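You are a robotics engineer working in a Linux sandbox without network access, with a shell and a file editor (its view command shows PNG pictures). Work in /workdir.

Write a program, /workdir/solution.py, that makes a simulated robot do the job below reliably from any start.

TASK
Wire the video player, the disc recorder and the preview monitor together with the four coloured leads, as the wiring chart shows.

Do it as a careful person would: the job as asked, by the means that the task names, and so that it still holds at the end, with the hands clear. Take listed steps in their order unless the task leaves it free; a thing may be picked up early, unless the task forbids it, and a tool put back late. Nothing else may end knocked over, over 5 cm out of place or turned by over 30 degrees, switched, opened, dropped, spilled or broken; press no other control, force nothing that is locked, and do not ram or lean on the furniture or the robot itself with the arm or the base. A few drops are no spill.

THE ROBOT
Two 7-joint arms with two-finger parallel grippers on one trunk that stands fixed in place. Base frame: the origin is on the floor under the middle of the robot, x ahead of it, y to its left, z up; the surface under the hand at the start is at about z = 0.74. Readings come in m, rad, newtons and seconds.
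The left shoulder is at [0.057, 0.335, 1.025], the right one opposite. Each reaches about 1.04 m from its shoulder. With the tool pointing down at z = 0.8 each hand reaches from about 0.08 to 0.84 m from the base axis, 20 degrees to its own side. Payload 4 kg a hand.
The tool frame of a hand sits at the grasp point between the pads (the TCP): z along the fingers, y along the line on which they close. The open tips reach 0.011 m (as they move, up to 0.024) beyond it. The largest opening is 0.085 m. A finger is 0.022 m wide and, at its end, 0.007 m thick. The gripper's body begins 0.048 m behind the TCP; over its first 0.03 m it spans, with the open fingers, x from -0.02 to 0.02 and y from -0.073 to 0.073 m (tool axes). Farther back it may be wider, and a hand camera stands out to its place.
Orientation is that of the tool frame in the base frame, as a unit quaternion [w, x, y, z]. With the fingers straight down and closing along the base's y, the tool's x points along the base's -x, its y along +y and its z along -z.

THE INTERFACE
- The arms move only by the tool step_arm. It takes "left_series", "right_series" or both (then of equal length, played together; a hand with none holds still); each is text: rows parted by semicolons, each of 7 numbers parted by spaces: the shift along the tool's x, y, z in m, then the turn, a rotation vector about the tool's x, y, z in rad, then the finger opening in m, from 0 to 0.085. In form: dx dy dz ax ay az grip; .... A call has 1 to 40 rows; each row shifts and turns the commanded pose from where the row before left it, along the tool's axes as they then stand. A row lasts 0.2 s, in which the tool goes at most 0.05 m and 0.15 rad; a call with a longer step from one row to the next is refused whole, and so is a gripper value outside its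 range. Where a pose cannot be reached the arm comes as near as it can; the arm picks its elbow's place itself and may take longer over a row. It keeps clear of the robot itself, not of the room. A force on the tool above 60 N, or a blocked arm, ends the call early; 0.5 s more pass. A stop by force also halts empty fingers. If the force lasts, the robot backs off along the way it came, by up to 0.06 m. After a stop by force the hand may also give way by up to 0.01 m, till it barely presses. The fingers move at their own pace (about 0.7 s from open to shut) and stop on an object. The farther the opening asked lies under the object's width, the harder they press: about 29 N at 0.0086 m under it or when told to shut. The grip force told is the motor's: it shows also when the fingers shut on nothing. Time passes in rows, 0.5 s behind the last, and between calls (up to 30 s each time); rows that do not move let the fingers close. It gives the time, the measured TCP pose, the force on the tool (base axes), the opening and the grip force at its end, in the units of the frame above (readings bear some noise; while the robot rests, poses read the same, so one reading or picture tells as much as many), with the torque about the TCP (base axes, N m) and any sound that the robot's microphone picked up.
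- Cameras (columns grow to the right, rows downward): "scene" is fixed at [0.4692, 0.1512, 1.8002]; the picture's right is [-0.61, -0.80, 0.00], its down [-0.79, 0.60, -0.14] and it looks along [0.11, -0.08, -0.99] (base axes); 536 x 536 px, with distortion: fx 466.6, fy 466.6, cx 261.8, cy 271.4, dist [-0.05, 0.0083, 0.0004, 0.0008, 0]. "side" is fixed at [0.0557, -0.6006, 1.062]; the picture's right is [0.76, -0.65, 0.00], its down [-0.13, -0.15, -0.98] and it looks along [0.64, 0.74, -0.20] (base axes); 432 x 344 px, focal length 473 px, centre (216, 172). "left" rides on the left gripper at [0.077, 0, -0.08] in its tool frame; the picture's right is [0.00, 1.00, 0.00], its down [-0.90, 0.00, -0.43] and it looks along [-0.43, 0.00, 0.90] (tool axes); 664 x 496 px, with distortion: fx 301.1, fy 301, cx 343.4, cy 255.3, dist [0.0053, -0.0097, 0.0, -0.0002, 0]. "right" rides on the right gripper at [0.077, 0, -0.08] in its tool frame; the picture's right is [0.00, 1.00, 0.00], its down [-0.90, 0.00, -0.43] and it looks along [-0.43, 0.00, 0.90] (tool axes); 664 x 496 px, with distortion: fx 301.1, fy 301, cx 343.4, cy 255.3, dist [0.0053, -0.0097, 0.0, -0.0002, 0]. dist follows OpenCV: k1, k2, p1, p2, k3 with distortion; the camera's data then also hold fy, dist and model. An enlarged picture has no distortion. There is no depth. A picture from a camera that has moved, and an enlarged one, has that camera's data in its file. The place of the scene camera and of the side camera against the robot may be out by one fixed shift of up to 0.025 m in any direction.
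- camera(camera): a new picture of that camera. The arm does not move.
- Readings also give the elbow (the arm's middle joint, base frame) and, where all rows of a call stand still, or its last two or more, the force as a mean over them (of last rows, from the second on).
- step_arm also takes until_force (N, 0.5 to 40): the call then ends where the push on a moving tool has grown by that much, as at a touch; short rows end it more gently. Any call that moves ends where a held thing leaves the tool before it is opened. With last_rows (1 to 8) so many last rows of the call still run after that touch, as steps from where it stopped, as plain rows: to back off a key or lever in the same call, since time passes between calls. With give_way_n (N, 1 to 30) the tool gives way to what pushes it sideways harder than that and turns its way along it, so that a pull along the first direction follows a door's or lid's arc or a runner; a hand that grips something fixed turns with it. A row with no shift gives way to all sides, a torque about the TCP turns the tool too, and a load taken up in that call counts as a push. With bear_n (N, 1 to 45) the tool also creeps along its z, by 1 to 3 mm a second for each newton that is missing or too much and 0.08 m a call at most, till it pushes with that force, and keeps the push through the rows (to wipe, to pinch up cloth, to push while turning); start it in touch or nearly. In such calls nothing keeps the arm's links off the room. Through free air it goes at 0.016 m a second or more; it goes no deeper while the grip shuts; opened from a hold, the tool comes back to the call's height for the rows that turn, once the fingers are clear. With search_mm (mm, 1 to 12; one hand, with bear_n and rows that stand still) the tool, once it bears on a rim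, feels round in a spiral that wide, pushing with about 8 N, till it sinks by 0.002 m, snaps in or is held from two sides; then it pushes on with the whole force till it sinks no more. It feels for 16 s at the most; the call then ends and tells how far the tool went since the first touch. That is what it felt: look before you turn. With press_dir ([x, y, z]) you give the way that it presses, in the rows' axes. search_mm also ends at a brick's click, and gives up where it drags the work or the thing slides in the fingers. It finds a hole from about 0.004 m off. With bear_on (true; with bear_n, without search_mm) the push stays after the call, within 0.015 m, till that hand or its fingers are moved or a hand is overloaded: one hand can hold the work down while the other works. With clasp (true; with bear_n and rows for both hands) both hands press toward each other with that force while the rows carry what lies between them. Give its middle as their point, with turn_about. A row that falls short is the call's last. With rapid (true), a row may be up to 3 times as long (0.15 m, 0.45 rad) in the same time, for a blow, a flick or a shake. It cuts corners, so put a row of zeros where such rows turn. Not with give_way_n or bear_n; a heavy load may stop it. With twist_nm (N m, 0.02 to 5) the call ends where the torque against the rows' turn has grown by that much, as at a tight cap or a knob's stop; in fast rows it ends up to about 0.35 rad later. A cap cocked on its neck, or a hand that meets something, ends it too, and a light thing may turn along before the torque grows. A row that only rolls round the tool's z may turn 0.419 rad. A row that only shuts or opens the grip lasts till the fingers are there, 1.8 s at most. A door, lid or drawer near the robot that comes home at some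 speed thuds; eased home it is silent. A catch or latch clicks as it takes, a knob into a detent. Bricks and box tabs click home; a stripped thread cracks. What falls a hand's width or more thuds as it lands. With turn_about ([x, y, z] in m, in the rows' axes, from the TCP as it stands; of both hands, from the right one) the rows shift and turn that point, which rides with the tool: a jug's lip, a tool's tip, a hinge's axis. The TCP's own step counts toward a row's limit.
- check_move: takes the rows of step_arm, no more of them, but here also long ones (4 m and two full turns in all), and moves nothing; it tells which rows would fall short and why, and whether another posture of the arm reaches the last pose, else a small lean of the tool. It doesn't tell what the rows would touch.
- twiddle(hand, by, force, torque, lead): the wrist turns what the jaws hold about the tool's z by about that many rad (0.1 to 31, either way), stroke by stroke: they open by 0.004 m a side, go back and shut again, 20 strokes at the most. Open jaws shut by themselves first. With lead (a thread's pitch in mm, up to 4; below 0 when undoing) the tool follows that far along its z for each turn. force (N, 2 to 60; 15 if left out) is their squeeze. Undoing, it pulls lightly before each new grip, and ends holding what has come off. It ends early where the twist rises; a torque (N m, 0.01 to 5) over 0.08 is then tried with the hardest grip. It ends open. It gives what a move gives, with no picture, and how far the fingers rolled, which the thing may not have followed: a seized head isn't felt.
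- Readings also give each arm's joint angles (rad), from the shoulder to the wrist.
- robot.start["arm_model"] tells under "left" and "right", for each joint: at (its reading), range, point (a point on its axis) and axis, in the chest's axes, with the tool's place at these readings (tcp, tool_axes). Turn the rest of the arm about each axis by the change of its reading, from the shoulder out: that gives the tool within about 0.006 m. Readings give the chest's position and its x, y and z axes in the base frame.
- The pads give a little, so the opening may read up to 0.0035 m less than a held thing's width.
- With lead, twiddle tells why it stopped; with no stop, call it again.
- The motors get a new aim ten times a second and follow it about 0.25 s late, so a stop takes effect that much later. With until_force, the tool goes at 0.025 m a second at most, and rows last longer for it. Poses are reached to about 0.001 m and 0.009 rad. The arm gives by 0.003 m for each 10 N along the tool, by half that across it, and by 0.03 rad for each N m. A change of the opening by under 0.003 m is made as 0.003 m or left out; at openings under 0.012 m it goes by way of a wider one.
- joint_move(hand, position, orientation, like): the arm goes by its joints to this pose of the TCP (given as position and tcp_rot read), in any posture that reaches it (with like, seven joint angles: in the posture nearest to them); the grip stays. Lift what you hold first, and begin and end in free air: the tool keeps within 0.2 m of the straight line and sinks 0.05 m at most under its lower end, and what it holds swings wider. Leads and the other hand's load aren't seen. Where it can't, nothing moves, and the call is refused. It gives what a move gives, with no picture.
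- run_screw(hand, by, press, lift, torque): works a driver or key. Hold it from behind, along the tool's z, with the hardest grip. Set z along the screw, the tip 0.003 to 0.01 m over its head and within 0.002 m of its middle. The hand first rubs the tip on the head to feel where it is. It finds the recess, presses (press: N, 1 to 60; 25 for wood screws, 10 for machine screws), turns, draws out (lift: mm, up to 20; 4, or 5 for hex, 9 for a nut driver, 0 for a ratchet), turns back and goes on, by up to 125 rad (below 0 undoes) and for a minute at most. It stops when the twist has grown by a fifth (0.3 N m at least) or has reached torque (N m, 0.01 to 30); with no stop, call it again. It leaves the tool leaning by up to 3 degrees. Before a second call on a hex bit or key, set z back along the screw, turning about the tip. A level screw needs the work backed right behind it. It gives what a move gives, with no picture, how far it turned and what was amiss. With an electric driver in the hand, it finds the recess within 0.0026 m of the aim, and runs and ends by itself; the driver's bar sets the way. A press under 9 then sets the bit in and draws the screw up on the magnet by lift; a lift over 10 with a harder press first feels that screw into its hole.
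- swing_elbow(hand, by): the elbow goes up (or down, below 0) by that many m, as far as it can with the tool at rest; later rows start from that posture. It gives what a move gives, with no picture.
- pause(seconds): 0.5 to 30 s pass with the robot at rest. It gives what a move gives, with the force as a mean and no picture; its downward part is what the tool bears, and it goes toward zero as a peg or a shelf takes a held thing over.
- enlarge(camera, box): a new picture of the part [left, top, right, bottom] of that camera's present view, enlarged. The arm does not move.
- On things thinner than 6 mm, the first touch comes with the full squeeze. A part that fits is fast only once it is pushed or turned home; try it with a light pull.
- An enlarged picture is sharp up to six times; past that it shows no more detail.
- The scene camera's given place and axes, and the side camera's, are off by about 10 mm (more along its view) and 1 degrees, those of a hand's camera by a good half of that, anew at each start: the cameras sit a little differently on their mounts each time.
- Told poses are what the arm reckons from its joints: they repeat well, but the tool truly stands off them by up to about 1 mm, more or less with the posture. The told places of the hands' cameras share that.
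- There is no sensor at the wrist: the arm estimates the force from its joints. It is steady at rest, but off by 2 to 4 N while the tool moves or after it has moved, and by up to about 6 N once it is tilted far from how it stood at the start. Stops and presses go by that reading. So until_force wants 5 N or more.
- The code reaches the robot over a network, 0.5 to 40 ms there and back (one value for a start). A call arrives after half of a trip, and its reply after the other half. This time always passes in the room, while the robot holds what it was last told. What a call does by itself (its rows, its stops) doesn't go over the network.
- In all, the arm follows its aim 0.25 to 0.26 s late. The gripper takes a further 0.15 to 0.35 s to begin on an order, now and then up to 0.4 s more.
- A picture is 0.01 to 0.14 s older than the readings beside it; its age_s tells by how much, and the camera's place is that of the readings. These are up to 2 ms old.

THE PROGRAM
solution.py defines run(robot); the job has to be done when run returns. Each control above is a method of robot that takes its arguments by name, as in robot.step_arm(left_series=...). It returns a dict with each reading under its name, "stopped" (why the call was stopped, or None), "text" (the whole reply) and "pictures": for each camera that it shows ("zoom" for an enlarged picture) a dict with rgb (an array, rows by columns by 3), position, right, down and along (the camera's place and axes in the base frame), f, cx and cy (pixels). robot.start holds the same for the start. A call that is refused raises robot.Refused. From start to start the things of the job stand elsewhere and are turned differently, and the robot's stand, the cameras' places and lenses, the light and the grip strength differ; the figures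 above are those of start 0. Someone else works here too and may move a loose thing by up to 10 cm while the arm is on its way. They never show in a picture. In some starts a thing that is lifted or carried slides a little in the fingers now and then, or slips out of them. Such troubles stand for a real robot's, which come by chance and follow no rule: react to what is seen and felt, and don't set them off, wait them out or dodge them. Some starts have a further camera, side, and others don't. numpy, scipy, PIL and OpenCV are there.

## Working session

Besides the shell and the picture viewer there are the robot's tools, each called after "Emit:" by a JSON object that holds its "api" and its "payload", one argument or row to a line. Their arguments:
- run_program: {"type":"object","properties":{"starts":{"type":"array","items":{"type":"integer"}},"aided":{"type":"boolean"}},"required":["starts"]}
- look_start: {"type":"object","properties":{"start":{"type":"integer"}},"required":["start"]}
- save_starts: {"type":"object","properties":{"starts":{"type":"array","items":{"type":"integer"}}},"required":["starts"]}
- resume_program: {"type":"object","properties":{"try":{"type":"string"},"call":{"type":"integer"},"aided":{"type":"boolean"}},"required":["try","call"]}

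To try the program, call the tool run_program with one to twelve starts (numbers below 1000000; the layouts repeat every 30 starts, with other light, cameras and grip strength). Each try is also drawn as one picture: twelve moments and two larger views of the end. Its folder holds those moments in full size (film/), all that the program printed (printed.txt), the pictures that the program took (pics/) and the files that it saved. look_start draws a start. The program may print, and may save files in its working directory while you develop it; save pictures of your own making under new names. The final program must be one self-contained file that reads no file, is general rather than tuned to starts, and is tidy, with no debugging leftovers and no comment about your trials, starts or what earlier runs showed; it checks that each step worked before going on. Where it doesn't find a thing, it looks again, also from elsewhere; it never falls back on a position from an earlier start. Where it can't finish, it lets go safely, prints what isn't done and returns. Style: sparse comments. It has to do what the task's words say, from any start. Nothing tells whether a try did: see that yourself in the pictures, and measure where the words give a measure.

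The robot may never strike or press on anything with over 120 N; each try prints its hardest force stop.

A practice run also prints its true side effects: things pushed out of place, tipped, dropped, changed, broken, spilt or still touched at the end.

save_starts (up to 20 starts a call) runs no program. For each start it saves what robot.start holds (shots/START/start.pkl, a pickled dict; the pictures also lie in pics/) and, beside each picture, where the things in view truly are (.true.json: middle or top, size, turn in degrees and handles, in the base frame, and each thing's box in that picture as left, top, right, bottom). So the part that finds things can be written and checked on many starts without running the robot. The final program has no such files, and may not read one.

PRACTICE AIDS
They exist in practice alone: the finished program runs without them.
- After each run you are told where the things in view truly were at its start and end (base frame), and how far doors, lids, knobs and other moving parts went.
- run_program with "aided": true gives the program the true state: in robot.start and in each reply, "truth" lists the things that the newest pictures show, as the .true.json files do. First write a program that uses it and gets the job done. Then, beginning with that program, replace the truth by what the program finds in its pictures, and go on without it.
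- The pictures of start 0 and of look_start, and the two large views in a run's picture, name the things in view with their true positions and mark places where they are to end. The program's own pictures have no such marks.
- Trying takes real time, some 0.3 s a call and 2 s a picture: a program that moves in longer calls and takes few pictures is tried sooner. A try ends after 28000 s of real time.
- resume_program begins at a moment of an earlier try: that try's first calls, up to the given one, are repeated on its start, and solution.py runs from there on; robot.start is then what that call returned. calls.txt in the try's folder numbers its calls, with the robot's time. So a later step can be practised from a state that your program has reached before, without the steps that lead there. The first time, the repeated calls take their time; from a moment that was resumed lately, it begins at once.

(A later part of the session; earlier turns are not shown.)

```bash
cd /workdir; cat src/b_units.py src/c_plugs.py
```

```text
@dataclass
class Ring:
    kind: tuple
    pixel: np.ndarray
    edge: np.ndarray
    view: View


@dataclass
class Unit:
    """A unit, by the middle of its socket panel at socket height and the way the plugs go in."""
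    name: str
    origin: np.ndarray
    yaw: float

    def socket(self, kind):
        return self.origin + SOCKETS[self.name][kind] * leftward(self.yaw)

    def sockets(self):
        return np.array([self.socket(kind) for kind in SOCKETS[self.name]])

    def corners(self, margin=0.0):
        width, depth, height = SIZES[self.name]
        return np.array([self.origin + a * heading(self.yaw) + b * leftward(self.yaw) + (c + TABLE_Z - SOCKET_Z) * UP
                         for a in (-margin, depth + margin) for b in (-width / 2 - margin, width / 2 + margin)
                         for c in (0, height + margin)])

    def distance(self, points):
        width, depth, height = SIZES[self.name]
        local = (points - self.origin) @ turn(UP * self.yaw) - [depth / 2, 0, height / 2 + TABLE_Z - SOCKET_Z]
        return np.linalg.norm(np.maximum(np.abs(local) - np.array([depth, width, height]) / 2, 0), axis=-1)


def sample(image, pixels):
    return map_coordinates(image, [pixels[..., 1], pixels[..., 0]], order=1, mode="nearest")


def find_rings(view):
    """The sockets' coloured rings: bright ellipses with a dark hole, outlined in black."""
    rgb = cv2.GaussianBlur(view.rgb.astype(np.float32), (0, 0), 0.6)
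    value = rgb.max(2)
    layers = [value > level for level in (70, 90, 110, 130, 150, 170, 190)]
    layers += [rgb[..., 0] - rgb[..., 2] > level for level in (50, 80)]
    rings = []
    for layer in layers:
        contours, tree = cv2.findContours(layer.astype(np.uint8), cv2.RETR_CCOMP, cv2.CHAIN_APPROX_NONE)
        for index, contour in enumerate(contours):
            if len(contour) < 36 or tree[0][index][3] >= 0:
                continue
            pixel, spans, angle = cv2.fitEllipse(contour)
            pixel, spans = np.array(pixel), np.array(spans) + 1
            if not 0.3 * spans[1] < spans[0] or spans[1] > 200:
                continue
            if any(np.linalg.norm(pixel - ring.pixel) < spans[0] / 2 for ring in rings):
                continue
            frame = turn(UP * np.radians(angle))[:2, :2] * spans / 2
            radii = np.linalg.norm((contour[:, 0] - pixel) @ np.linalg.inv(frame).T, axis=1)
            if radii.std() > 0.015 + 0.7 / spans[0]:
                continue
            around = np.linspace(0, 2 * np.pi, 40, endpoint=False)
            spokes = np.column_stack([np.cos(around), np.sin(around)]) @ frame.T
            r, g, b = (np.median(sample(rgb[..., c], pixel + 0.62 * spokes)) for c in range(3))
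            inner = np.sort(sample(value, pixel + 0.5 * spokes))[4]
            if sample(value, pixel + 0.06 * spokes).mean() > 0.6 * r or inner < 0.75 * max(r, g) or r < 0.85 * g:
                continue
            colour = "white" if b > 0.72 * r else "yellow" if g > 0.55 * r else "red"
            ground = np.median(sample(value, pixel + 1.3 * spokes))
            steps = np.linspace(0.75, 1.15, 81)
            slope = np.gradient(sample(value, pixel + spokes[:, None] * steps[:, None]), axis=1)
            slope = cv2.GaussianBlur(slope, (0, 1), 250 / spans[1])
            edge = pixel + spokes * steps[slope.argmin(1), None]
            rings.append(Ring(("out" if ground > 0.65 * r else "in", colour), pixel, edge, view))
    return rings


def ring_place(ring):
    """Where a ring is, if at a socket's height it has a socket's size."""
    place = ring.view.on_plane(ring.pixel, UP * SOCKET_Z, UP)
    span = np.linalg.norm(ring.edge[:20] - ring.edge[20:], axis=1).max()
    radius = span / 2 * ring.view.pixel_size(place)
    return place if 0.8 < radius / RING_RADIUS < 1.35 else None


def arrange_units(sightings):
    """Matches sighted sockets, each (kind, place, viewpoint), with the units' patterns."""
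    matches = []
    for name, pattern in SOCKETS.items():
        for kind_a, a, viewpoint in sightings:
            for kind_b, b, _ in sightings:
                span = pattern.get(kind_a, -1) - pattern.get(kind_b, 1)
                if span < 0.07 or abs(np.linalg.norm(a - b) / span - 1) > 0.08:
                    continue
                yaw = np.arctan2(b[0] - a[0], a[1] - b[1])
                unit = Unit(name, (a + b - (pattern[kind_a] + pattern[kind_b]) * leftward(yaw)) / 2, yaw)
                found = {kind for kind, place, _ in sightings
                         if kind in pattern and np.linalg.norm(place - unit.socket(kind)) < 0.012}
                if len(found) >= min(4, len(pattern)) and (a - viewpoint) @ heading(yaw) > 0:
                    matches.append((len(found) + span, unit))
    panels = []
    for _, unit in sorted(matches, key=lambda match: -match[0]):
        if all(np.linalg.norm(unit.origin - other.origin) > 0.18 for other in panels):
            panels.append(unit)
    monitors = [unit for unit in panels if unit.name == "monitor"]
    decks = [unit for unit in panels if unit.name != "monitor"]
    if len(monitors) != 1 or len(decks) != 2:
        return None
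    # The two decks have much the same panel; the recorder is the one next to the monitor.
    decks.sort(key=lambda unit: np.linalg.norm(unit.origin - monitors[0].origin))
    units = {"monitor": monitors[0]}
    for name, deck in zip(("recorder", "player"), decks):
        shift = np.mean(list(SOCKETS[deck.name].values())) - np.mean(list(SOCKETS[name].values()))
        units[name] = Unit(name, deck.origin + shift * leftward(deck.yaw), deck.yaw)
    return units


def rings_of(unit, view, tolerance=0.03):
    """The rings in the view that lie where the unit's sockets are expected."""
    rings = []
    for ring in find_rings(view):
        place = ring_place(ring)
        if place is not None and ring.kind in SOCKETS[unit.name]:
            if np.linalg.norm(place - unit.socket(ring.kind)) < tolerance:
                rings.append(ring)
    return rings


def aligned(unit, rings):
    """The unit set roughly on its rings, if it stands far off them."""
    places = np.array([ring_place(ring) for ring in rings])
    offsets = np.array([SOCKETS[unit.name][ring.kind] for ring in rings])
    if np.linalg.norm(places - [unit.socket(ring.kind) for ring in rings], axis=1).max() < 0.008:
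        return unit
    left = np.polyfit(offsets, places, 1)[0] if np.ptp(offsets) > 0.03 else leftward(unit.yaw)
    yaw = np.arctan2(-left[0], left[1])
    return Unit(unit.name, places.mean(0) - offsets.mean() * leftward(yaw), yaw)


def fit_unit(unit, rings, mount_error=None):
    """Fits the unit's pose to the rings' edges; given a camera's mount, that too, with a little play in each view."""
    views = [] if mount_error is None else list(dict.fromkeys(ring.view for ring in rings))

    def unpack(x):
        return Unit(unit.name, np.array([*unit.origin[:2] + x[:2], SOCKET_Z + x[2]]), unit.yaw + x[3])

    def misses(x):
        trial = unpack(x)
        for view, play in zip(views, x[11:].reshape(-1, 6)):
            view.remount(x[5:11] + play)
        normal = heading(trial.yaw)
        edges = [ring.view.on_plane(ring.edge, trial.origin, normal) - trial.socket(ring.kind) for ring in rings]
        return np.linalg.norm(np.concatenate(edges), axis=1) - RING_RADIUS - x[4]

    spread, start = np.array([0.05, 0.05, 0.0007, 0.008, 0.00001]), np.zeros(5)
    if views:
        mount, play = np.repeat([0.008, 0.005], 3), np.repeat([0.002, 0.0005], 3)
        spread = np.r_[0.05, 0.05, 0.0001, 0.1, 0.00003, mount, np.tile(play, len(views))]
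        start = np.r_[start, mount_error, np.zeros(6 * len(views))]
    fit = least_squares(lambda x: np.r_[np.arcsinh(misses(x) / 0.0005), x / spread], start, x_scale=spread, max_nfev=60)
    return unpack(fit.x), fit.x[5:11], np.median(np.abs(misses(fit.x)))


# A plug's convex parts, each as circles (place along the axis, radius).
BOOT = ((-0.027, 0.00292), (-0.0147, 0.0044))
BODY = ((-0.0147, 0.00584), (-0.014, 0.00618), (0.011, 0.00618), (0.013, 0.00516))
PIN = ((0.013, 0.0016), (0.027, 0.0016))
CORD = ((-0.040, 0.0022), (-0.027, 0.0022))
PLUG_RADIUS = 0.0061
TIP = 0.027
SEAT = 0.013
LEVEL = (TABLE_Z + PLUG_RADIUS) * UP


@dataclass
class Plug:
    """A plug by its middle and its axes, of which the first runs towards the pin."""
    colour: str
    centre: np.ndarray
    axes: np.ndarray

    @property
    def yaw(self):
        return np.arctan2(self.axes[1, 0], self.axes[0, 0])

    def point(self, along):
        return self.centre + along * self.axes[:, 0]

    def moved(self, x):
        return Plug(self.colour, self.centre + self.axes @ x[:3], self.axes @ turn([0, x[3], x[4]]))

    def carried(self, position, axes):
        return Plug(self.colour, position + axes @ self.centre, axes @ self.axes)

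    def relative_to(self, position, axes):
        return Plug(self.colour, axes.T @ (self.centre - position), axes.T @ self.axes)


def tint(rgb, colour):
    """A grey picture in which things of that colour are bright."""
    r, g, b = np.moveaxis(rgb.astype(np.float32), 2, 0)
    return {"yellow": np.minimum(r, g) - b, "red": r - g, "blue": b - r, "white": np.minimum(r, b)}[colour]


def outline(view, plug):
    """Points on the plug's outline in the view, in the plug's axes, and the outward normals in the picture."""
    around = np.linspace(0, 2 * np.pi, 48, endpoint=False)
    parts = []
    for part in (BOOT, BODY, PIN, CORD):
        local = np.concatenate([np.column_stack([0 * around + s, r * np.cos(around), r * np.sin(around)])
                                for s, r in part])
        pixels = view.project(plug.centre + local @ plug.axes.T).astype(np.float32)
        hull = cv2.convexHull(pixels, returnPoints=False)[:, 0]
        parts.append((local[hull], pixels[hull]))
    spacing = 0.0005 / view.pixel_size(plug.centre)
    points, normals = [], []
    for local, pixels in parts[:2]:
        edges = np.roll(pixels, -1, 0) - pixels
        run = np.r_[0, np.cumsum(np.linalg.norm(edges, axis=1))]
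        for place in np.arange(0, run[-1], spacing):
            i = np.searchsorted(run, place, side="right") - 1
            part = (place - run[i]) / (run[i + 1] - run[i])
            pixel = tuple(map(float, pixels[i] + part * edges[i]))
            if all(other is pixels or cv2.pointPolygonTest(other, pixel, True) < -spacing for _, other in parts):
                points.append(local[i] + part * (local[(i + 1) % len(local)] - local[i]))
                normals.append([edges[i, 1], -edges[i, 0]])
    return np.array(points), unit_vector(np.array(normals))


def plug_edges(view, plug, window, skip):
    """For points of the outline: their places on the plug, normals, the strongest edge near each, and its strength."""
    size = view.pixel_size(plug.centre)
    local, normals = outline(view, plug)
    keep = (local[:, 0] < skip[0]) | (local[:, 0] > skip[1])
    local, normals = local[keep], normals[keep]
    steps = np.arange(-window, window, 0.00004) / size
    lines = view.project(plug.centre + local @ plug.axes.T)[:, None] + normals[:, None] * steps[:, None]
    rgb = np.dstack([sample(view.rgb[..., c].astype(np.float32), lines) for c in range(3)])
    rgb = gaussian_filter(rgb, (0.5, max(4, 0.8 * size / 0.00004), 0), order=(0, 1, 0), mode="nearest") * -10
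    fall = np.maximum(tint(rgb, plug.colour), 0) + 0.4 * np.linalg.norm(rgb, axis=2)
    best = (fall * (1 - 0.4 * (steps * size / window) ** 2)).argmax(1)
    rows = np.arange(len(lines))
    return local, normals, lines[rows, best], np.clip(fall[rows, best] / max(8, 0.4 * np.median(fall.max(1))), 0, 1)


def fit_plug(view, plug, spread, skip=(1, 1), start=(0, 0, 0, 0, 0)):
    """Fits the outline, but for the stretch to skip, to the picture's edges.

    The spread tells how far shift (3), pitch and yaw may be off. Gives the plug and the share of its outline
    that was found, at the sides or at the ends if that is less.
    """
    size = view.pixel_size(plug.centre)
    spread = np.r_[spread, 0.00015]
    x = np.r_[start, 0.0]
    for window in (0.003, 0.0015, 0.0008, 0.0008):
        trial = plug.moved(x)
        local, normals, edges, strength = plug_edges(view, trial, window, skip)
        ends = np.abs(normals @ unit_vector(view.project(trial.point(0.01)) - view.project(trial.centre))) > 0.5

        def misses(x):
            trial = plug.moved(x)
            return ((view.project(trial.centre + local @ trial.axes.T) - edges) * normals).sum(1) * size + x[5]

        slopes = np.column_stack([misses(x + step) - misses(x) for step in np.diag(spread) / 100]) * 100
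        for _ in range(5):
            miss = misses(x)
            weights = strength * np.where(ends, 1, 0.3) / (1 + (4 * miss / window) ** 2) / 0.0004 ** 2
            x -= spread * np.linalg.solve(slopes.T * weights @ slopes + np.eye(6), slopes.T * weights @ miss + x / spread)
    found = (np.abs(misses(x)) < 0.00035) & (strength > 0.6)
    return plug.moved(x), min(found[side].sum() / max(side.sum(), 1) for side in (ends, ~ends))


def seat_gap(view, plug):
    """How far a plug stands out of its socket, by where along its axis the socket's ring is seen."""
    value = cv2.GaussianBlur(view.rgb.max(2).astype(np.float32), (0, 0), 0.8)
    around = np.radians(np.arange(-15, 196, 5))
    spokes = np.column_stack([np.cos(around), np.sin(around)]) @ plug.axes[:, 1:].T
    gaps = np.arange(-0.003, 0.014, 0.0001)
    centres = plug.point(SEAT + gaps[:, None, None])
    inner, outer = (sample(value, view.project(centres + (RING_RADIUS + r) * spokes)) for r in (-0.0004, 0.0004))
    return gaps[((inner - outer) / (inner + outer + 20)).mean(1).argmax()]


def lead_masks(rgb):
    """Where each lead shows, in a picture that is scaled so that the table is at 1."""
    r, g, b = np.moveaxis(rgb, 2, 0)
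    value, grey = rgb.max(2), rgb.min(2)
    vivid, yellow = grey < 0.75 * value, (tint(rgb, "yellow") > 0.16) & (g - b > 0.45 * (r - b))
    ground = cv2.dilate(cv2.medianBlur(np.clip(grey * 120, 0, 255).astype(np.uint8), 61), np.ones((31, 31))) / 120
    kinds = {"blue": vivid & (b == value), "red": vivid & ~yellow & (r == value) & (g < 0.7 * r),
             "yellow": yellow, "white": ~vivid & ~yellow & (grey > 1.08 * ground)}
    masks = {}
    for colour, kind in kinds.items():
        strength = (tint(rgb, colour) - (0.9 * ground if colour == "white" else 0)).astype(np.float32)
        strong = (kind & (strength > 0.5 * cv2.dilate(strength, np.ones((7, 7))))).astype(np.uint8)
        mask = cv2.morphologyEx(strong, cv2.MORPH_CLOSE, np.ones((5, 5))) & kind & (value > 0.6)
        _, labels, stats, _ = cv2.connectedComponentsWithStats(mask)
        masks[colour] = (mask & (stats[labels, cv2.CC_STAT_AREA] > 50)).astype(np.float32)
    return masks


class Plan:
    """A view redrawn from above at a millimetre a pixel, with the leads told apart by colour."""

    def __init__(self, view, hidden):
        self.view = view
        height, width = view.rgb.shape[:2]
        frame = view.on_plane(np.array([[0, 0], [width, 0], [0, height], [width, height]]), LEVEL, UP)
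        self.corner = np.maximum(frame.min(0), view.origin - 0.5)
        columns, rows = (1000 * (np.minimum(frame.max(0), view.origin + 0.5) - self.corner))[:2].astype(int)
        pixels = view.project(self.place(np.dstack(np.meshgrid(range(columns), range(rows))))).astype(np.float32)
        zones = np.full((height, width), 2, np.uint8)
        for solid in hidden:
            cv2.fillConvexPoly(zones, cv2.convexHull(view.project(solid).clip(-9999, 9999).astype(np.int32)), 1)
        zones = cv2.remap(zones, pixels, None, cv2.INTER_NEAREST)
        blur = max(0.5, 0.0004 / view.pixel_size(frame.mean(0)))
        rgb = cv2.remap(cv2.GaussianBlur(view.rgb, (0, 0), blur), pixels, None, cv2.INTER_LINEAR).astype(np.float32)
        rgb /= np.maximum(np.median(rgb[zones == 2], axis=0), 1) if (zones == 2).any() else 255
        rgb[zones < 2] = 1
        # Wide tawny patches are the floor beyond the table's edge.
        tawny = tint(rgb, "yellow") > 0.08
        wide = cv2.morphologyEx((tawny | (zones == 0)).astype(np.uint8), cv2.MORPH_OPEN, np.ones((31, 31)))
        zones[cv2.dilate(cv2.erode(wide & tawny, np.ones((5, 5))), np.ones((25, 25))) > 0] = 0
        self.framed, self.seen = zones > 0, zones == 2
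        rgb[~self.seen] = 1
        self.masks = lead_masks(rgb)
        self.points = {colour: self.place(np.argwhere(mask)[::4, ::-1]) for colour, mask in self.masks.items()}

    @cached_property
    def plugs(self):
        return {colour: self.find_plugs(colour) for colour in self.masks}

    def place(self, pixels):
        return self.corner + 0.001 * pixels @ np.eye(2, 3)

    def covers(self, colour, points):
        return sample(self.masks[colour], 1000 * (points - self.corner))

    def cord(self, plug, count=12):
        """Places along the plug's cord, a centimetre apart, each as a plug that points the same way round."""
        place, yaw, places = plug.point(BOOT[0][0]), plug.yaw, []
        bends = np.radians(sorted(range(-36, 37, 4), key=abs))
        for _ in range(count):
            ways = np.array([heading(yaw + bend) for bend in bends])
            cover = self.covers(plug.colour, place - np.arange(0.004, 0.025, 0.002)[:, None, None] * ways).mean(0)
            if cover.max() < 0.3:
                break
            yaw += np.average(bends, weights=cover > 0.9 * cover.max())
            place = place - 0.01 * heading(yaw)
            places.append(Plug(plug.colour, place, turn(UP * yaw)))
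        return places

    def cord_ends(self, colour):
        """Where long stretches of that cord end within the picture, as (length, a plug that would lie there)."""
        ends, yaws = [], np.radians(np.arange(0, 180, 6))
        ways = np.array([heading(yaw) for yaw in yaws])
        for seed in self.points[colour][::max(40, len(self.points[colour]) // 12)]:
            cover = self.covers(colour, seed + np.arange(-0.014, 0.015, 0.002)[:, None, None] * ways).mean(0)
            for yaw in yaws[cover.argmax()] + np.array([0, np.pi]):
                places = self.cord(Plug(colour, seed + TIP * heading(yaw), turn(UP * yaw)), 45)
                if 8 < len(places) < 45:
                    end = places[-1].moved(np.array([0, 0, 0, 0, np.pi]))
                    if sample(np.pad(self.framed, 1), 1000 * (end.point(np.array([[0.015], [0.03]])) - self.corner) + 1).all():
                        ends.append((0.01 * len(places), end))
        return distinct(ends)

    def pinning(self, plug, colour):
        """From 0 to 1, how close behind the plug a cord of that colour lies over its own."""
        boot = [plug.moved(np.array([along, 0, 0, 0, 0])) for along in (-0.017, -0.027)]
        for index, place in enumerate(boot + self.cord(plug, 9)):
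            line = place.point(np.arange(0, 0.01, 0.001)[:, None])
            own = self.covers(plug.colour, line + np.array([-0.0015, 0, 0.0015])[:, None, None] * place.axes[:, 1])
            if ((own.max(0) < 0.5) & (self.covers(colour, line) > 0.5)).sum() > 1:
                return np.interp(index, (5, 11), (1, 0))
        return 0.0

    def find_plugs(self, colour):
        """The plugs of that colour, as (match, plug), the best first."""
        along, across = (v.ravel() for v in np.mgrid[-33:24:2, -10:11:2])
        body = (np.abs(along + 1) < 13) & (np.abs(across) < 5)
        tail = (along < -15) & (across == 0)
        ahead = (along > 16) & (np.abs(across) > 1) & (np.abs(across) < 7)
        beside = (along < 12) & (np.abs(across) > np.where(along < -19, 5, 9))
        regions = np.array([region / region.sum() for region in (body, tail, ahead, beside)]).T
        yaws = np.radians(np.arange(0, 360, 5))
        pattern = np.array([np.column_stack([along, across]) @ turn(UP * yaw)[:2, :2].T for yaw in yaws])
        mask = self.masks[colour]
        unknown = np.maximum.reduce([~self.seen, *self.masks.values()])
        field = np.where(mask, 1, 0.4 * unknown).astype(np.float32)
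        depth = cv2.distanceTransform(mask.astype(np.uint8), cv2.DIST_L2, 5)
        spots = np.argwhere((depth > 3.9) & (depth < 11) & (depth > cv2.dilate(depth, np.ones((5, 5))) - 0.7))[:, ::-1]
        spots = spots[::1 + len(spots) // 1000]
        filled = np.array([sample(field, spot + pattern) @ regions for spot in spots]).reshape(-1, len(yaws), 4)
        matches = filled[..., 0] * np.sqrt(filled[..., 1]) * (1 - filled[..., 2]) * (1 - filled[..., 3])
        return distinct([(row.max(), Plug(colour, self.place(spot), turn(UP * yaws[row.argmax()])))
                         for spot, row in zip(spots, matches) if row.max() > 0.64])


def distinct(entries):
    """Of entries that begin with a match and a plug, the best for each place."""
    found = []
    for entry in sorted(entries, key=lambda entry: -entry[0]):
        if all(np.linalg.norm(entry[1].centre - other[1].centre) > 0.022 for other in found):
            found.append(entry)
    return found
```

```bash
cd /workdir; cat src/d_plan.py dev/shim.py dev/n.sh dev/build.sh
```

```text
# The nearly shut hand as balls (x, y, z, radius) in the tool frame.
HAND = np.array([(0, 0, -0.10, 0.04), (0, 0, -0.15, 0.047), (0, 0, -0.20, 0.047), (0, 0, -0.26, 0.05),
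                 (0.085, 0, -0.095, 0.024)]
                + [(x, side * y, z, radius) for side in (1, -1) for x, y, z, radius in (
                    (0, 0.010, 0.012, 0.011), (0, 0.018, -0.015, 0.015), (0, 0.034, -0.05, 0.02),
                    (-0.046, 0.01, -0.097, 0.015), (0.06, 0.03, -0.155, 0.025))])
PAD_CORNER = np.array([0.011, 0.0, 0.0237])
OPENING = 0.022
HOVER = 0.07
CORD_LENGTH = 0.37
CORD_SPAN = 0.33


@dataclass(eq=False)
class Sighting:
    """A loose plug, or if not distinct the place where its cord is lost from sight."""
    plug: Plug
    plan: Plan
    distinct: bool

    @cached_property
    def crowding(self):
        return {colour: clutter(self.plug, self.plan, colour) for colour in WIRING}

    @cached_property
    def pinning(self):
        return {colour: self.plan.pinning(self.plug, colour) for colour in WIRING if colour != self.plug.colour}


@dataclass
class Move:
    """Takes a plug, or its cord, and brings it into a socket or to a better place on the table."""
    cost: float
    arm: Arm
    plug: Plug
    grasp: Pose
    release: Pose
    socket: tuple = None
    by_cord: bool = False

    @property
    def kind(self):
        return self.arm.side, self.socket, self.by_cord


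def grasp_of(plug, tilt, backwards=False, rise=0.0015):
    """The pose that holds the plug's rear half, so that the fingers stay short of the panel."""
    yaw = plug.yaw + np.pi * backwards
    corner = plug.centre - (0.010 if backwards else 0.012) * heading(yaw)
    corner[2] += rise - PLUG_RADIUS
    return Pose.placing(PAD_CORNER, corner, yaw, tilt)


def carrying(grasp, plug, goal):
    """The pose in which the plug, taken with that grasp, lies at the goal."""
    held = grasp.axes.T @ (plug.centre - grasp.position)
    return Pose.placing(held, goal.centre, grasp.yaw + goal.yaw - plug.yaw, grasp.tilt)


def clutter(plug, plan, colour, own_width=0.0095):
    """How much cord of that colour lies where the fingers come down; from 1 on they would meet it."""
    along, across = ((plan.points[colour] - plug.centre) @ plug.axes[:, :2]).T
    near = (np.abs(across) > own_width) | (colour != plug.colour)
    under = near & (np.abs(along + 0.009) < 0.009) & (np.abs(across) < 0.019)
    beside = near & (np.abs(along + 0.004) < 0.018) & (np.abs(across) < 0.022)
    across_it = near & (np.abs(along + 0.004) < 0.018) & (np.abs(across) < 0.004)
    return min(under.sum() / 4 + beside.sum() / 60 + across_it.sum() / 5, 2.0)


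def course(a, b):
    """About where a lead's cord comes to lie between its two plugs."""
    t = np.linspace(0, 1, 60)[:, None]
    for handle in np.arange(0.04, 0.3, 0.01):
        curve = ((1 - t) ** 3 * a.point(-TIP) + 3 * t * (1 - t) ** 2 * a.point(-TIP - handle)
                 + t ** 3 * b.point(-TIP) + 3 * t ** 2 * (1 - t) * b.point(-TIP - handle))
        if np.linalg.norm(np.diff(curve, axis=0), axis=1).sum() > CORD_LENGTH:
            break
    return curve


def covering(points, plug):
    """From 0 to 1, how far a cord through these points would be in the way of taking the plug."""
    axis = plug.point(np.array([[0.01], [-0.01], [-0.03], [-0.05], [-0.075], [-0.1]]))
    gaps = np.linalg.norm((axis[:, None] - points)[..., :2], axis=2).min(1, initial=1.0)
    return (np.interp(gaps, (0.015, 0.045), (1, 0)) * [0.8, 1, 1, 0.9, 0.7, 0.4]).max()


class Bench:
    """What is known of the units and the plugs, and the choice of the next move."""

    def __init__(self, arms):
        self.arms = arms
        self.units = {}
        self.seated = {}
        self.tried = []
        self.phantoms = []

    def open_sockets(self, colour):
        return [socket for socket in WIRING[colour] if socket not in self.seated]

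    def seat(self, socket, colour):
        unit = self.units[socket[0]]
        return Plug(colour, unit.socket(socket[1:]) - SEAT * heading(unit.yaw), turn(UP * unit.yaw))

    def hidden(self):
        """The solids that hide the table or could be taken for loose plugs."""
        solids = [unit.corners(0.008) for unit in self.units.values()]
        box = np.array([(a, b, c) for a in (-0.03, 0.013) for b in (-0.011, 0.011) for c in (-0.01, 0.01)])
        for socket, colour in self.seated.items():
            plug = self.seat(socket, colour)
            solids.append(plug.centre + box @ plug.axes.T)
        return solids

    def room(self, point):
        return min(unit.distance(point) for unit in self.units.values())

    def sightings(self, colour, plans, by_cord):
        """The likeliest loose plugs of that colour, as (score, sighting); by_cord adds the ends of cords."""
        count = len(self.open_sockets(colour))
        found = [(match - 0.2 * np.linalg.norm((plug.centre - plan.view.origin)[:2]), plug, plan, True)
                 for plan in plans for match, plug in plan.plugs[colour]
                 if all(other.colour != colour or np.linalg.norm(other.centre - plug.centre) > 0.012
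                        for other in self.phantoms)]
        for plan in plans if by_cord else ():
            tails = [self.seat(socket, colour).point(-TIP) for socket in WIRING[colour]]
            tails = [plan.view.on_plane(plan.view.project(tail), LEVEL, UP) for tail in tails]
            found += [(length, end, plan, False) for length, end in plan.cord_ends(colour)
                      if all(np.linalg.norm(end.centre - tail) > 0.03 for tail in tails)]
        found = distinct([(score - (self.room(plug.centre) > 0.31), plug, *rest) for score, plug, *rest in found])
        return [(score, Sighting(*rest)) for score, *rest in found[:count]]

    def clearance(self, pose):
        centres = pose.position + HAND[:, :3] @ pose.axes.T
        gaps = [unit.distance(centres) for unit in self.units.values()]
        for socket, colour in self.seated.items():
            axis = self.seat(socket, colour).point(np.array([[0.005], [-0.01], [-0.025]]))
            gaps.append(np.linalg.norm(centres[:, None] - axis, axis=2).min(1) - PLUG_RADIUS)
        return (np.array(gaps) - HAND[:, 3]).min() if gaps else 1.0

    def route(self, arm, goal, start=None):
        """Waypoints to the goal, as low as keeps the hand off the leads and the units."""
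        start = start or arm.pose
        margin = min(0.02, self.clearance(start), self.clearance(goal)) - 0.002
        for height in TABLE_Z + np.array([0.09, 0.13, 0.18, 0.24]):
            poses = [end.shifted(UP * max(0, height - end.position[2])) for end in (start, goal)] + [goal]
            if all(self.clearance(pose) > margin for pose in arm.path(poses, 0.03, 0.25, start)):
                break
        return poses

    def look_pose(self, seat_pose, socket, side=1):
        """Above and a little beside the socket, from where the camera sees it past the plug in the hand."""
        unit = self.units[socket[0]]
        side *= np.sign(np.mean(list(SOCKETS[unit.name].values())) - SOCKETS[unit.name][socket[1:]])
        return seat_pose.shifted(0.065 * UP - 0.04 * heading(unit.yaw) + side * 0.022 * leftward(unit.yaw))

    def effort(self, arm, *poses):
        """What it costs the arm to take these poses; infinite if the hand would touch something."""
        strain = max(arm.strain(pose) for pose in poses)
        if strain > 1.6:
            return np.inf
        gap = min(self.clearance(pose) for pose in poses)
        return np.inf if gap < 0.003 else 0.5 * strain + (strain > 1) + 100 * max(0, 0.006 - gap)

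    def insertions(self, plug, socket):
        seat = self.seat(socket, plug.colour)
        for tilt in np.radians([22, 28]):
            grasp = grasp_of(plug, tilt)
            release = carrying(grasp, plug, seat)
            for arm in self.arms:
                cost = self.effort(arm, grasp, grasp.shifted(HOVER * UP), release) + 0.1 * tilt
                if cost < np.inf:
                    yield Move(cost + np.linalg.norm(seat.centre - plug.centre), arm, plug, grasp, release, socket)

    def anchor_distance(self, colour, point):
        """How far the point is from the lead's seated end, if it has one."""
        return max((np.linalg.norm(self.seat(socket, colour).point(-TIP) - point)
                    for socket in WIRING[colour] if socket in self.seated), default=0.0)

    def prospect(self, plug, socket, plans):
        """How bad a place on the table is for a plug that is to go into the socket."""
        if not 0.07 < self.room(plug.centre) < 0.25 or self.anchor_distance(plug.colour, plug.point(-TIP)) > CORD_SPAN:
            return np.inf
        others = [points for plan in plans for colour, points in plan.points.items() if colour != plug.colour]
        distance = np.linalg.norm(self.seat(socket, plug.colour).centre - plug.centre)
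        onward = min((move.cost for move in self.insertions(plug, socket)), default=2 + 5 * distance)
        return 3 * covering(np.concatenate(others)[::3], plug) + onward

    def relays(self, plug, socket, plans):
        """Ways to lay the plug down where it can be taken better."""
        seat, goals = self.seat(socket, plug.colour), []
        for back, aside, bend in product((0.10, 0.14, 0.18), np.arange(-0.28, 0.29, 0.04), (0, 0.8, -0.8, 1.6, -1.6)):
            goal = seat.moved(np.array([-back, aside, TABLE_Z + PLUG_RADIUS - SOCKET_Z, 0, bend]))
            swing = abs(wrap(goal.yaw - plug.yaw))
            goals.append((self.prospect(goal, socket, plans) + 0.2 * abs(bend) + 0.3 * swing, goal))
        for arm, backwards, tilt in product(self.arms, (False, True), np.radians([5, 22])):
            grasp = grasp_of(plug, tilt, backwards)
            effort = self.effort(arm, grasp, grasp.shifted(HOVER * UP)) + 0.2 * backwards
            moves = []
            for cost, goal in goals:
                if cost + effort < np.inf:
                    release = carrying(grasp, plug, goal).shifted(0.003 * UP)
                    moves.append(Move(cost + effort + self.effort(arm, release), arm, plug, grasp, release))
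            yield from sorted(moves, key=lambda move: move.cost)[:2]

    def drags(self, sighting, socket, plans):
        """Ways to draw the plug into the open by its cord."""
        plug, plan, moves = sighting.plug, sighting.plan, []
        for place in plan.cord(plug, 16)[1::2]:
            trail = np.linalg.norm(place.centre - plug.centre)
            cost = 3 * sum(clutter(place, plan, colour, 0.006) for colour in WIRING) + 5 * trail
            grasps = [(self.effort(arm, grasp, grasp.shifted(HOVER * UP)), arm, grasp) for arm in self.arms
                      for grasp in (grasp_of(place, 0.05, backwards, 0.0) for backwards in (False, True))]
            effort, arm, grasp = min(grasps, key=lambda option: option[0])
            for length, bend in product((0.05, 0.09, 0.13), (0, 0.6, -0.6, 1.2, -1.2)) if effort < np.inf else ():
                end = place.centre - length * heading(place.yaw + bend)
                way = unit_vector(plug.centre - end)
                axes = turn(UP * np.arctan2(way[1], way[0]))
                release = carrying(grasp, place, Plug(plug.colour, end + 0.005 * UP, axes))
                if self.anchor_distance(plug.colour, end) < CORD_SPAN - trail and self.room(end) < 0.33:
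                    outcome = self.prospect(Plug(plug.colour, end + trail * way, axes), socket, plans)
                    total = cost + effort + outcome + self.effort(arm, release)
                    moves.append(Move(total, arm, place, grasp, release, by_cord=True))
        return sorted(moves, key=lambda move: move.cost)[:6]

    def tangle(self, sighting, socket, sightings):
        """A price for leading the cord across the lead's other plug, or for a loop that would stay in it."""
        plug = sighting.plug
        seats = {end: self.seat(end, plug.colour).centre for end in WIRING[plug.colour]}
        outward = unit_vector(2 * seats[socket] - sum(seats.values()))
        for other in sightings:
            if other.plug.colour == plug.colour and other is not sighting:
                side = np.sign((plug.centre - other.plug.centre) @ outward)
                lead = side * (seats[socket] - other.plug.centre) @ outward
                return 1.0 * (side < 0) + np.interp(lead, (0.03, 0.09), (1.2, 0.0))
        return 0.0

    def outlooks(self, sockets):
        """For each sighting, what the other plugs will cost after it, as cords come to lie on them."""
        @cache
        def hindrance(colour, moved, sighting):
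            loose = [other.plug for other in sockets if other.plug.colour == colour and other not in moved]
            filled = [end for end in WIRING[colour] if end in self.seated] + [sockets[other] for other in moved]
            ends = loose + [self.seat(end, colour) for end in filled]
            if moved and len(ends) == 2:
                share = covering(course(*ends), sighting.plug)
            else:
                share = min(1, sighting.crowding[colour] + sighting.pinning[colour])
            return share * (2 if loose else 3)

        @cache
        def remainder(moved):
            leads = {colour: frozenset(other for other in moved if other.plug.colour == colour) for colour in WIRING}
            loose = [sighting for sighting in sockets if sighting not in moved]
            costs = [self.tangle(sighting, sockets[sighting], loose) + remainder(moved | {sighting})
                     + sum(hindrance(colour, leads[colour], sighting) for colour in sighting.pinning)
                     for sighting in loose]
            return min(costs, default=0) + 0.15 * len({sighting.plug.colour for sighting in loose})

        return {sighting: remainder(frozenset([sighting])) for sighting in sockets}

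    def repeats(self, move):
        return sum(1 if kind == move.kind else 0.5 for colour, centre, kind in self.tried
                   if colour == move.plug.colour and np.linalg.norm(centre - move.plug.centre) < 0.02)

    def moves(self, sightings, plans):
        """The moves on offer, the best first."""
        tangles = {sighting: {socket: self.tangle(sighting, socket, sightings)
                              for socket in self.open_sockets(sighting.plug.colour)} for sighting in sightings}
        sockets = {sighting: min(prices, key=prices.get) for sighting, prices in tangles.items()}
        offers = []
        for sighting, outlook in self.outlooks(sockets).items():
            plug, best, crowd = sighting.plug, sockets[sighting], sum(sighting.crowding.values())
            offers.append((outlook + 2.5 + tangles[sighting][best], partial(self.drags, sighting, best, plans)))
            if sighting.distinct:
                price = outlook + crowd + 5 * (crowd >= 1) + sum(
                    share * (2 if self.open_sockets(colour) else 6) for colour, share in sighting.pinning.items())
                offers.append((price + 0.7 + tangles[sighting][best], partial(self.relays, plug, best, plans)))
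                offers += [(price + tangle, partial(self.insertions, plug, socket))
                           for socket, tangle in tangles[sighting].items()]
        ready = []
        for price, offer in [*sorted(offers, key=lambda pair: pair[0]), (1000, list)]:
            while ready and ready[0].cost <= price:
                yield ready.pop(0)
            for move in offer():
                move.cost += price + 2 * self.repeats(move)
                ready.append(move)
            ready.sort(key=lambda move: move.cost)


# ---- development shim
import pickle, time, sys, traceback, builtins
LOG = []; _F = open('notes.txt', 'w'); _T0 = time.time(); _S = dict(clock=0, calls=0, truth=[])
np.set_printoptions(suppress=True, linewidth=200, precision=4)
def note(*a):
    builtins.print(f"[{_S['calls']:3d} {_S['clock']:5.0f}s]", *a, file=_F, flush=True)
def print(*a):
    note('PRINT', *a)
    if not str(a[0]).startswith('Trying'): builtins.print(*a)
def mm(v): return np.round(np.asarray(v, float) * 1e3, 1)
def dg(v): return np.round(np.degrees(v), 1)
class _Robot:
    def __init__(s, r): s._r = r; s.start = r.start; s.Refused = r.Refused
    def __getattr__(s, n):
        f = getattr(s._r, n)
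        def g(**k):
            _S['calls'] += 1
            try: r = f(**k)
            except s.Refused as e:
                note('REFUSED', n, e); raise
            _S['clock'] = r.get('clock', _S['clock']); _S['reply'] = r
            if n == 'check_move' and 'fall short' in r['text']: note('  check', list(k)[0], r['text'][:230].replace('\n', ' '))
            if n == 'step_arm' and 'out of reach' in r['text']: note('  SHORT', [l[:150] for l in r['text'].splitlines() if 'out of reach' in l])
            if n != 'check_move' and (r.get('stopped') or 'heard' in r['text']):
                (r.get('stopped') or 'heard: snap' not in r['text']) and note('  ', n, 'stopped:', str(r.get('stopped'))[:90], [l for l in r['text'].splitlines() if l.startswith('heard')])
            for side in ('left', 'right'):
                if side + '_elbow' in r and r[side + '_elbow'][2] < 1.0: note('LOW ELBOW', side, r[side + '_elbow'])
            return r
        return g
def _logged(self, box):
    reply = self.robot.enlarge(camera=self.side, box=[int(v) for v in box])
    p = reply["pictures"]["zoom"]
    view = View(p, self)
    f = sys._getframe(1)
    if f.f_code.co_name == 'look_at': f = f.f_back
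    LOG.append(dict(tag=f.f_code.co_name, side=self.side, mount=self.mount_error.copy(), truth=reply.get('truth'), call=_S['calls'],
                    told={k: np.array(p[k]) for k in ('position', 'right', 'down', 'along')},
                    cam=(self.camera_position, self.camera_axes), box=list(box), notes={},
                    units={k: (u.origin, u.yaw) for k, u in _S['job'].bench.units.items()}, seated=dict(_S['job'].bench.seated)))
    _S['truth'] = reply.get('truth') or []
    return view
Arm.picture = _logged
def _true(plug):
    T = [t for t in _S['truth'] if t['name'].startswith(plug.colour) and 'plug' in t['name']]
    if not T: return ''
    t = min(T, key=lambda t: np.linalg.norm(plug.centre - t['centre']))
    return f"err {mm((plug.centre - t['centre']) @ plug.axes)} tilt {t['tilt']}"
def _wrap(owner, name, after=None, before=None):
    f = owner[name] if isinstance(owner, dict) else getattr(owner, name)
    def g(*a, **k):
        if before: before(*a, **k)
        r = f(*a, **k)
        if after: after(r, *a, **k)
        return r
    if isinstance(owner, dict): owner[name] = g
    else: setattr(owner, name, g)
def _held(h): return None if h is None else f"c {mm(h.centre)} tilt {dg(np.arctan2(h.axes[2,0], -h.axes[0,0]))} yaw {dg(h.axes[1,0])}"
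def _fit(r, view, plug, spread, *a):
    LOG[-1]['notes'].setdefault('fits', []).append((plug.colour, plug.centre, plug.axes, r[0].centre, r[0].axes, r[1]))
def _bestfit():
    fits = LOG[-1]['notes'].get('fits')
    if not fits: return ''
    b = max(fits, key=lambda f: f[5]); return f"q {b[5]:.2f}/{len(fits)} " + _true(Plug(b[0], b[3], b[4]))
_wrap(globals(), 'fit_plug', _fit)
_wrap(globals(), 'fit_unit', lambda r, u, rings, *a: note('  unit', u.name, len(rings), 'rings; moved', mm((r[0].origin - u.origin) @ turn(UP * u.yaw)), dg(r[0].yaw - u.yaw), 'z', mm(r[0].origin[2]), 'miss', mm(r[2]), *([dg(r[1][:3]), mm(r[1][3:])] if len(r[1]) else [])))
_wrap(Job, 'survey', lambda r, s: note('survey', len(r[1]), 'views:', ' '.join(f"{x.plug.colour[0]}{'' if x.distinct else '?'}({x.plug.centre[0]:.2f},{x.plug.centre[1]:.2f},{np.degrees(x.plug.yaw):.0f}" + (f",c{sum(x.crowding.values()):.1f}" if sum(x.crowding.values()) > .3 else '') + ''.join(f",{c[0]}{v:.1f}" for c, v in x.pinning.items() if v) + ')' for x in r[0])))
_wrap(Arm, 'feel', lambda r, s, d: note('  FEEL'))
_wrap(Arm, 'take_posture', lambda r, s, p: note('  posture', s.side, r))
_wrap(Job, 'inspect', None, lambda s: note('INSPECT', 'unsure' * s.unsure))
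_wrap(Job, 'perform', None, lambda s, m: note('MOVE', m.arm.side, m.plug.colour, m.plug.centre[:2].round(2), dg(m.plug.yaw), 'tilt', dg(m.grasp.tilt), '->', m.socket or ('drag' if m.by_cord else 'relay', m.release.position[:2].round(2), dg(m.release.yaw)), f'cost {m.cost:.2f}'))
_wrap(Job, 'pick', lambda r, s, m: note('  picked', _held(r), 'w', mm(m.arm.reading('grip_width')), 'F', m.arm.reading('grip_force'), m.arm.reading('ft_force').round(0), _bestfit()))
_wrap(Job, 'recheck', lambda r, s, a, h: note('  held  ', _held(r[0]), 'w', mm(a.reading('grip_width')), _bestfit()))
_TIPS = []
_wrap(Job, 'tip_offset', lambda r, s, a, h, k: _TIPS.append((r, a.reading('ft_force') @ turn(UP * s.bench.units[k[0]].yaw), 'snap' in a.heard)))
def _entered(r, s, a, h, k):
    note('  enter', *[mm(t[0]) for t in _TIPS[2:]], 'F', (_TIPS[-1][1] - _TIPS[2][1]).round(1)); _TIPS.clear()
_wrap(Job, 'enter', _entered, lambda *a: _TIPS.clear())
_PUSH = []
_wrap(Arm, 'move', lambda r, a, *p, **k: k.get('slack') == 0.04 and _PUSH.append((a.measured()[0], a.reading('ft_force'), 'snap' in a.heard, len(p) > 1)))
def _pushed(r, s, a, h, k, gap, rest):
    d = heading(s.bench.units[k[0]].yaw)
    note('  push', mm(gap), ' '.join(f"{(t[0]-_S['p0'])@d*1e3:.1f}/{(rest-t[1])@d:.0f}{'r'*t[3]}{'*'*t[2]}" for t in _PUSH[:-1]), 'SNAP' if 'snap' in a.heard else 'NO SNAP'); _TIPS.clear(); _PUSH.clear()
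def _unused(r, s, a, h, k, rest):
    f0 = rest @ turn(UP * s.bench.units[k[0]].yaw)
    note('  push', ' '.join(f"{t[0][0]*1e3:.1f}/{f0[0]-t[1][0]:.0f}{'*'*t[2]}" for t in _TIPS), 'side', (_TIPS[-1][1] - f0)[1:].round(1) if _TIPS else '', 'SNAP' if 'snap' in a.heard else 'NO SNAP'); _TIPS.clear()
_wrap(Job, 'push_home', _pushed, lambda s, a, *r: _S.update(p0=a.measured()[0]))
_wrap(Job, 'sight_seat', lambda r, s, a, k, c: note('  gap', *k, mm(r[1]), r[0] and mm((r[0].centre - s.bench.seat(k, c).centre) @ r[0].axes), _bestfit()))
_init = Job.__init__
def _init2(s, robot): _S['job'] = s; _init(s, robot)
Job.__init__ = _init2
_run = run
def run(robot):
    try: _run(_Robot(robot))
    except Exception: note(traceback.format_exc()); raise
    finally:
        note('END seated', len(_S['job'].bench.seated), f'real {time.time() - _T0:.0f}s')
        pickle.dump(dict(views=LOG), open('log.pkl', 'wb'))
#!/bin/sh
# n.sh run from to : compact notes
awk -v a=${2:-0} -v b=${3:-99999} '{c=substr($0,2,4)+0; if(c>=a&&c<=b)print}' /workdir/runs/$1/notes.txt | sed -e 's/ err \[.*//' -e 's/the force on the tool changed by as much.*/force/' -e 's/np.float64//' -e 's/array//' -e 's/  */ /g' | cut -c1-${4:-190}
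#!/bin/sh
cd /workdir
if [ "$1" = final ]; then cat src/[a-e]_*.py > solution.py; else cat src/[a-e]_*.py dev/shim.py $1 > solution.py; fi
python -m py_compile solution.py && wc -l solution.py
```

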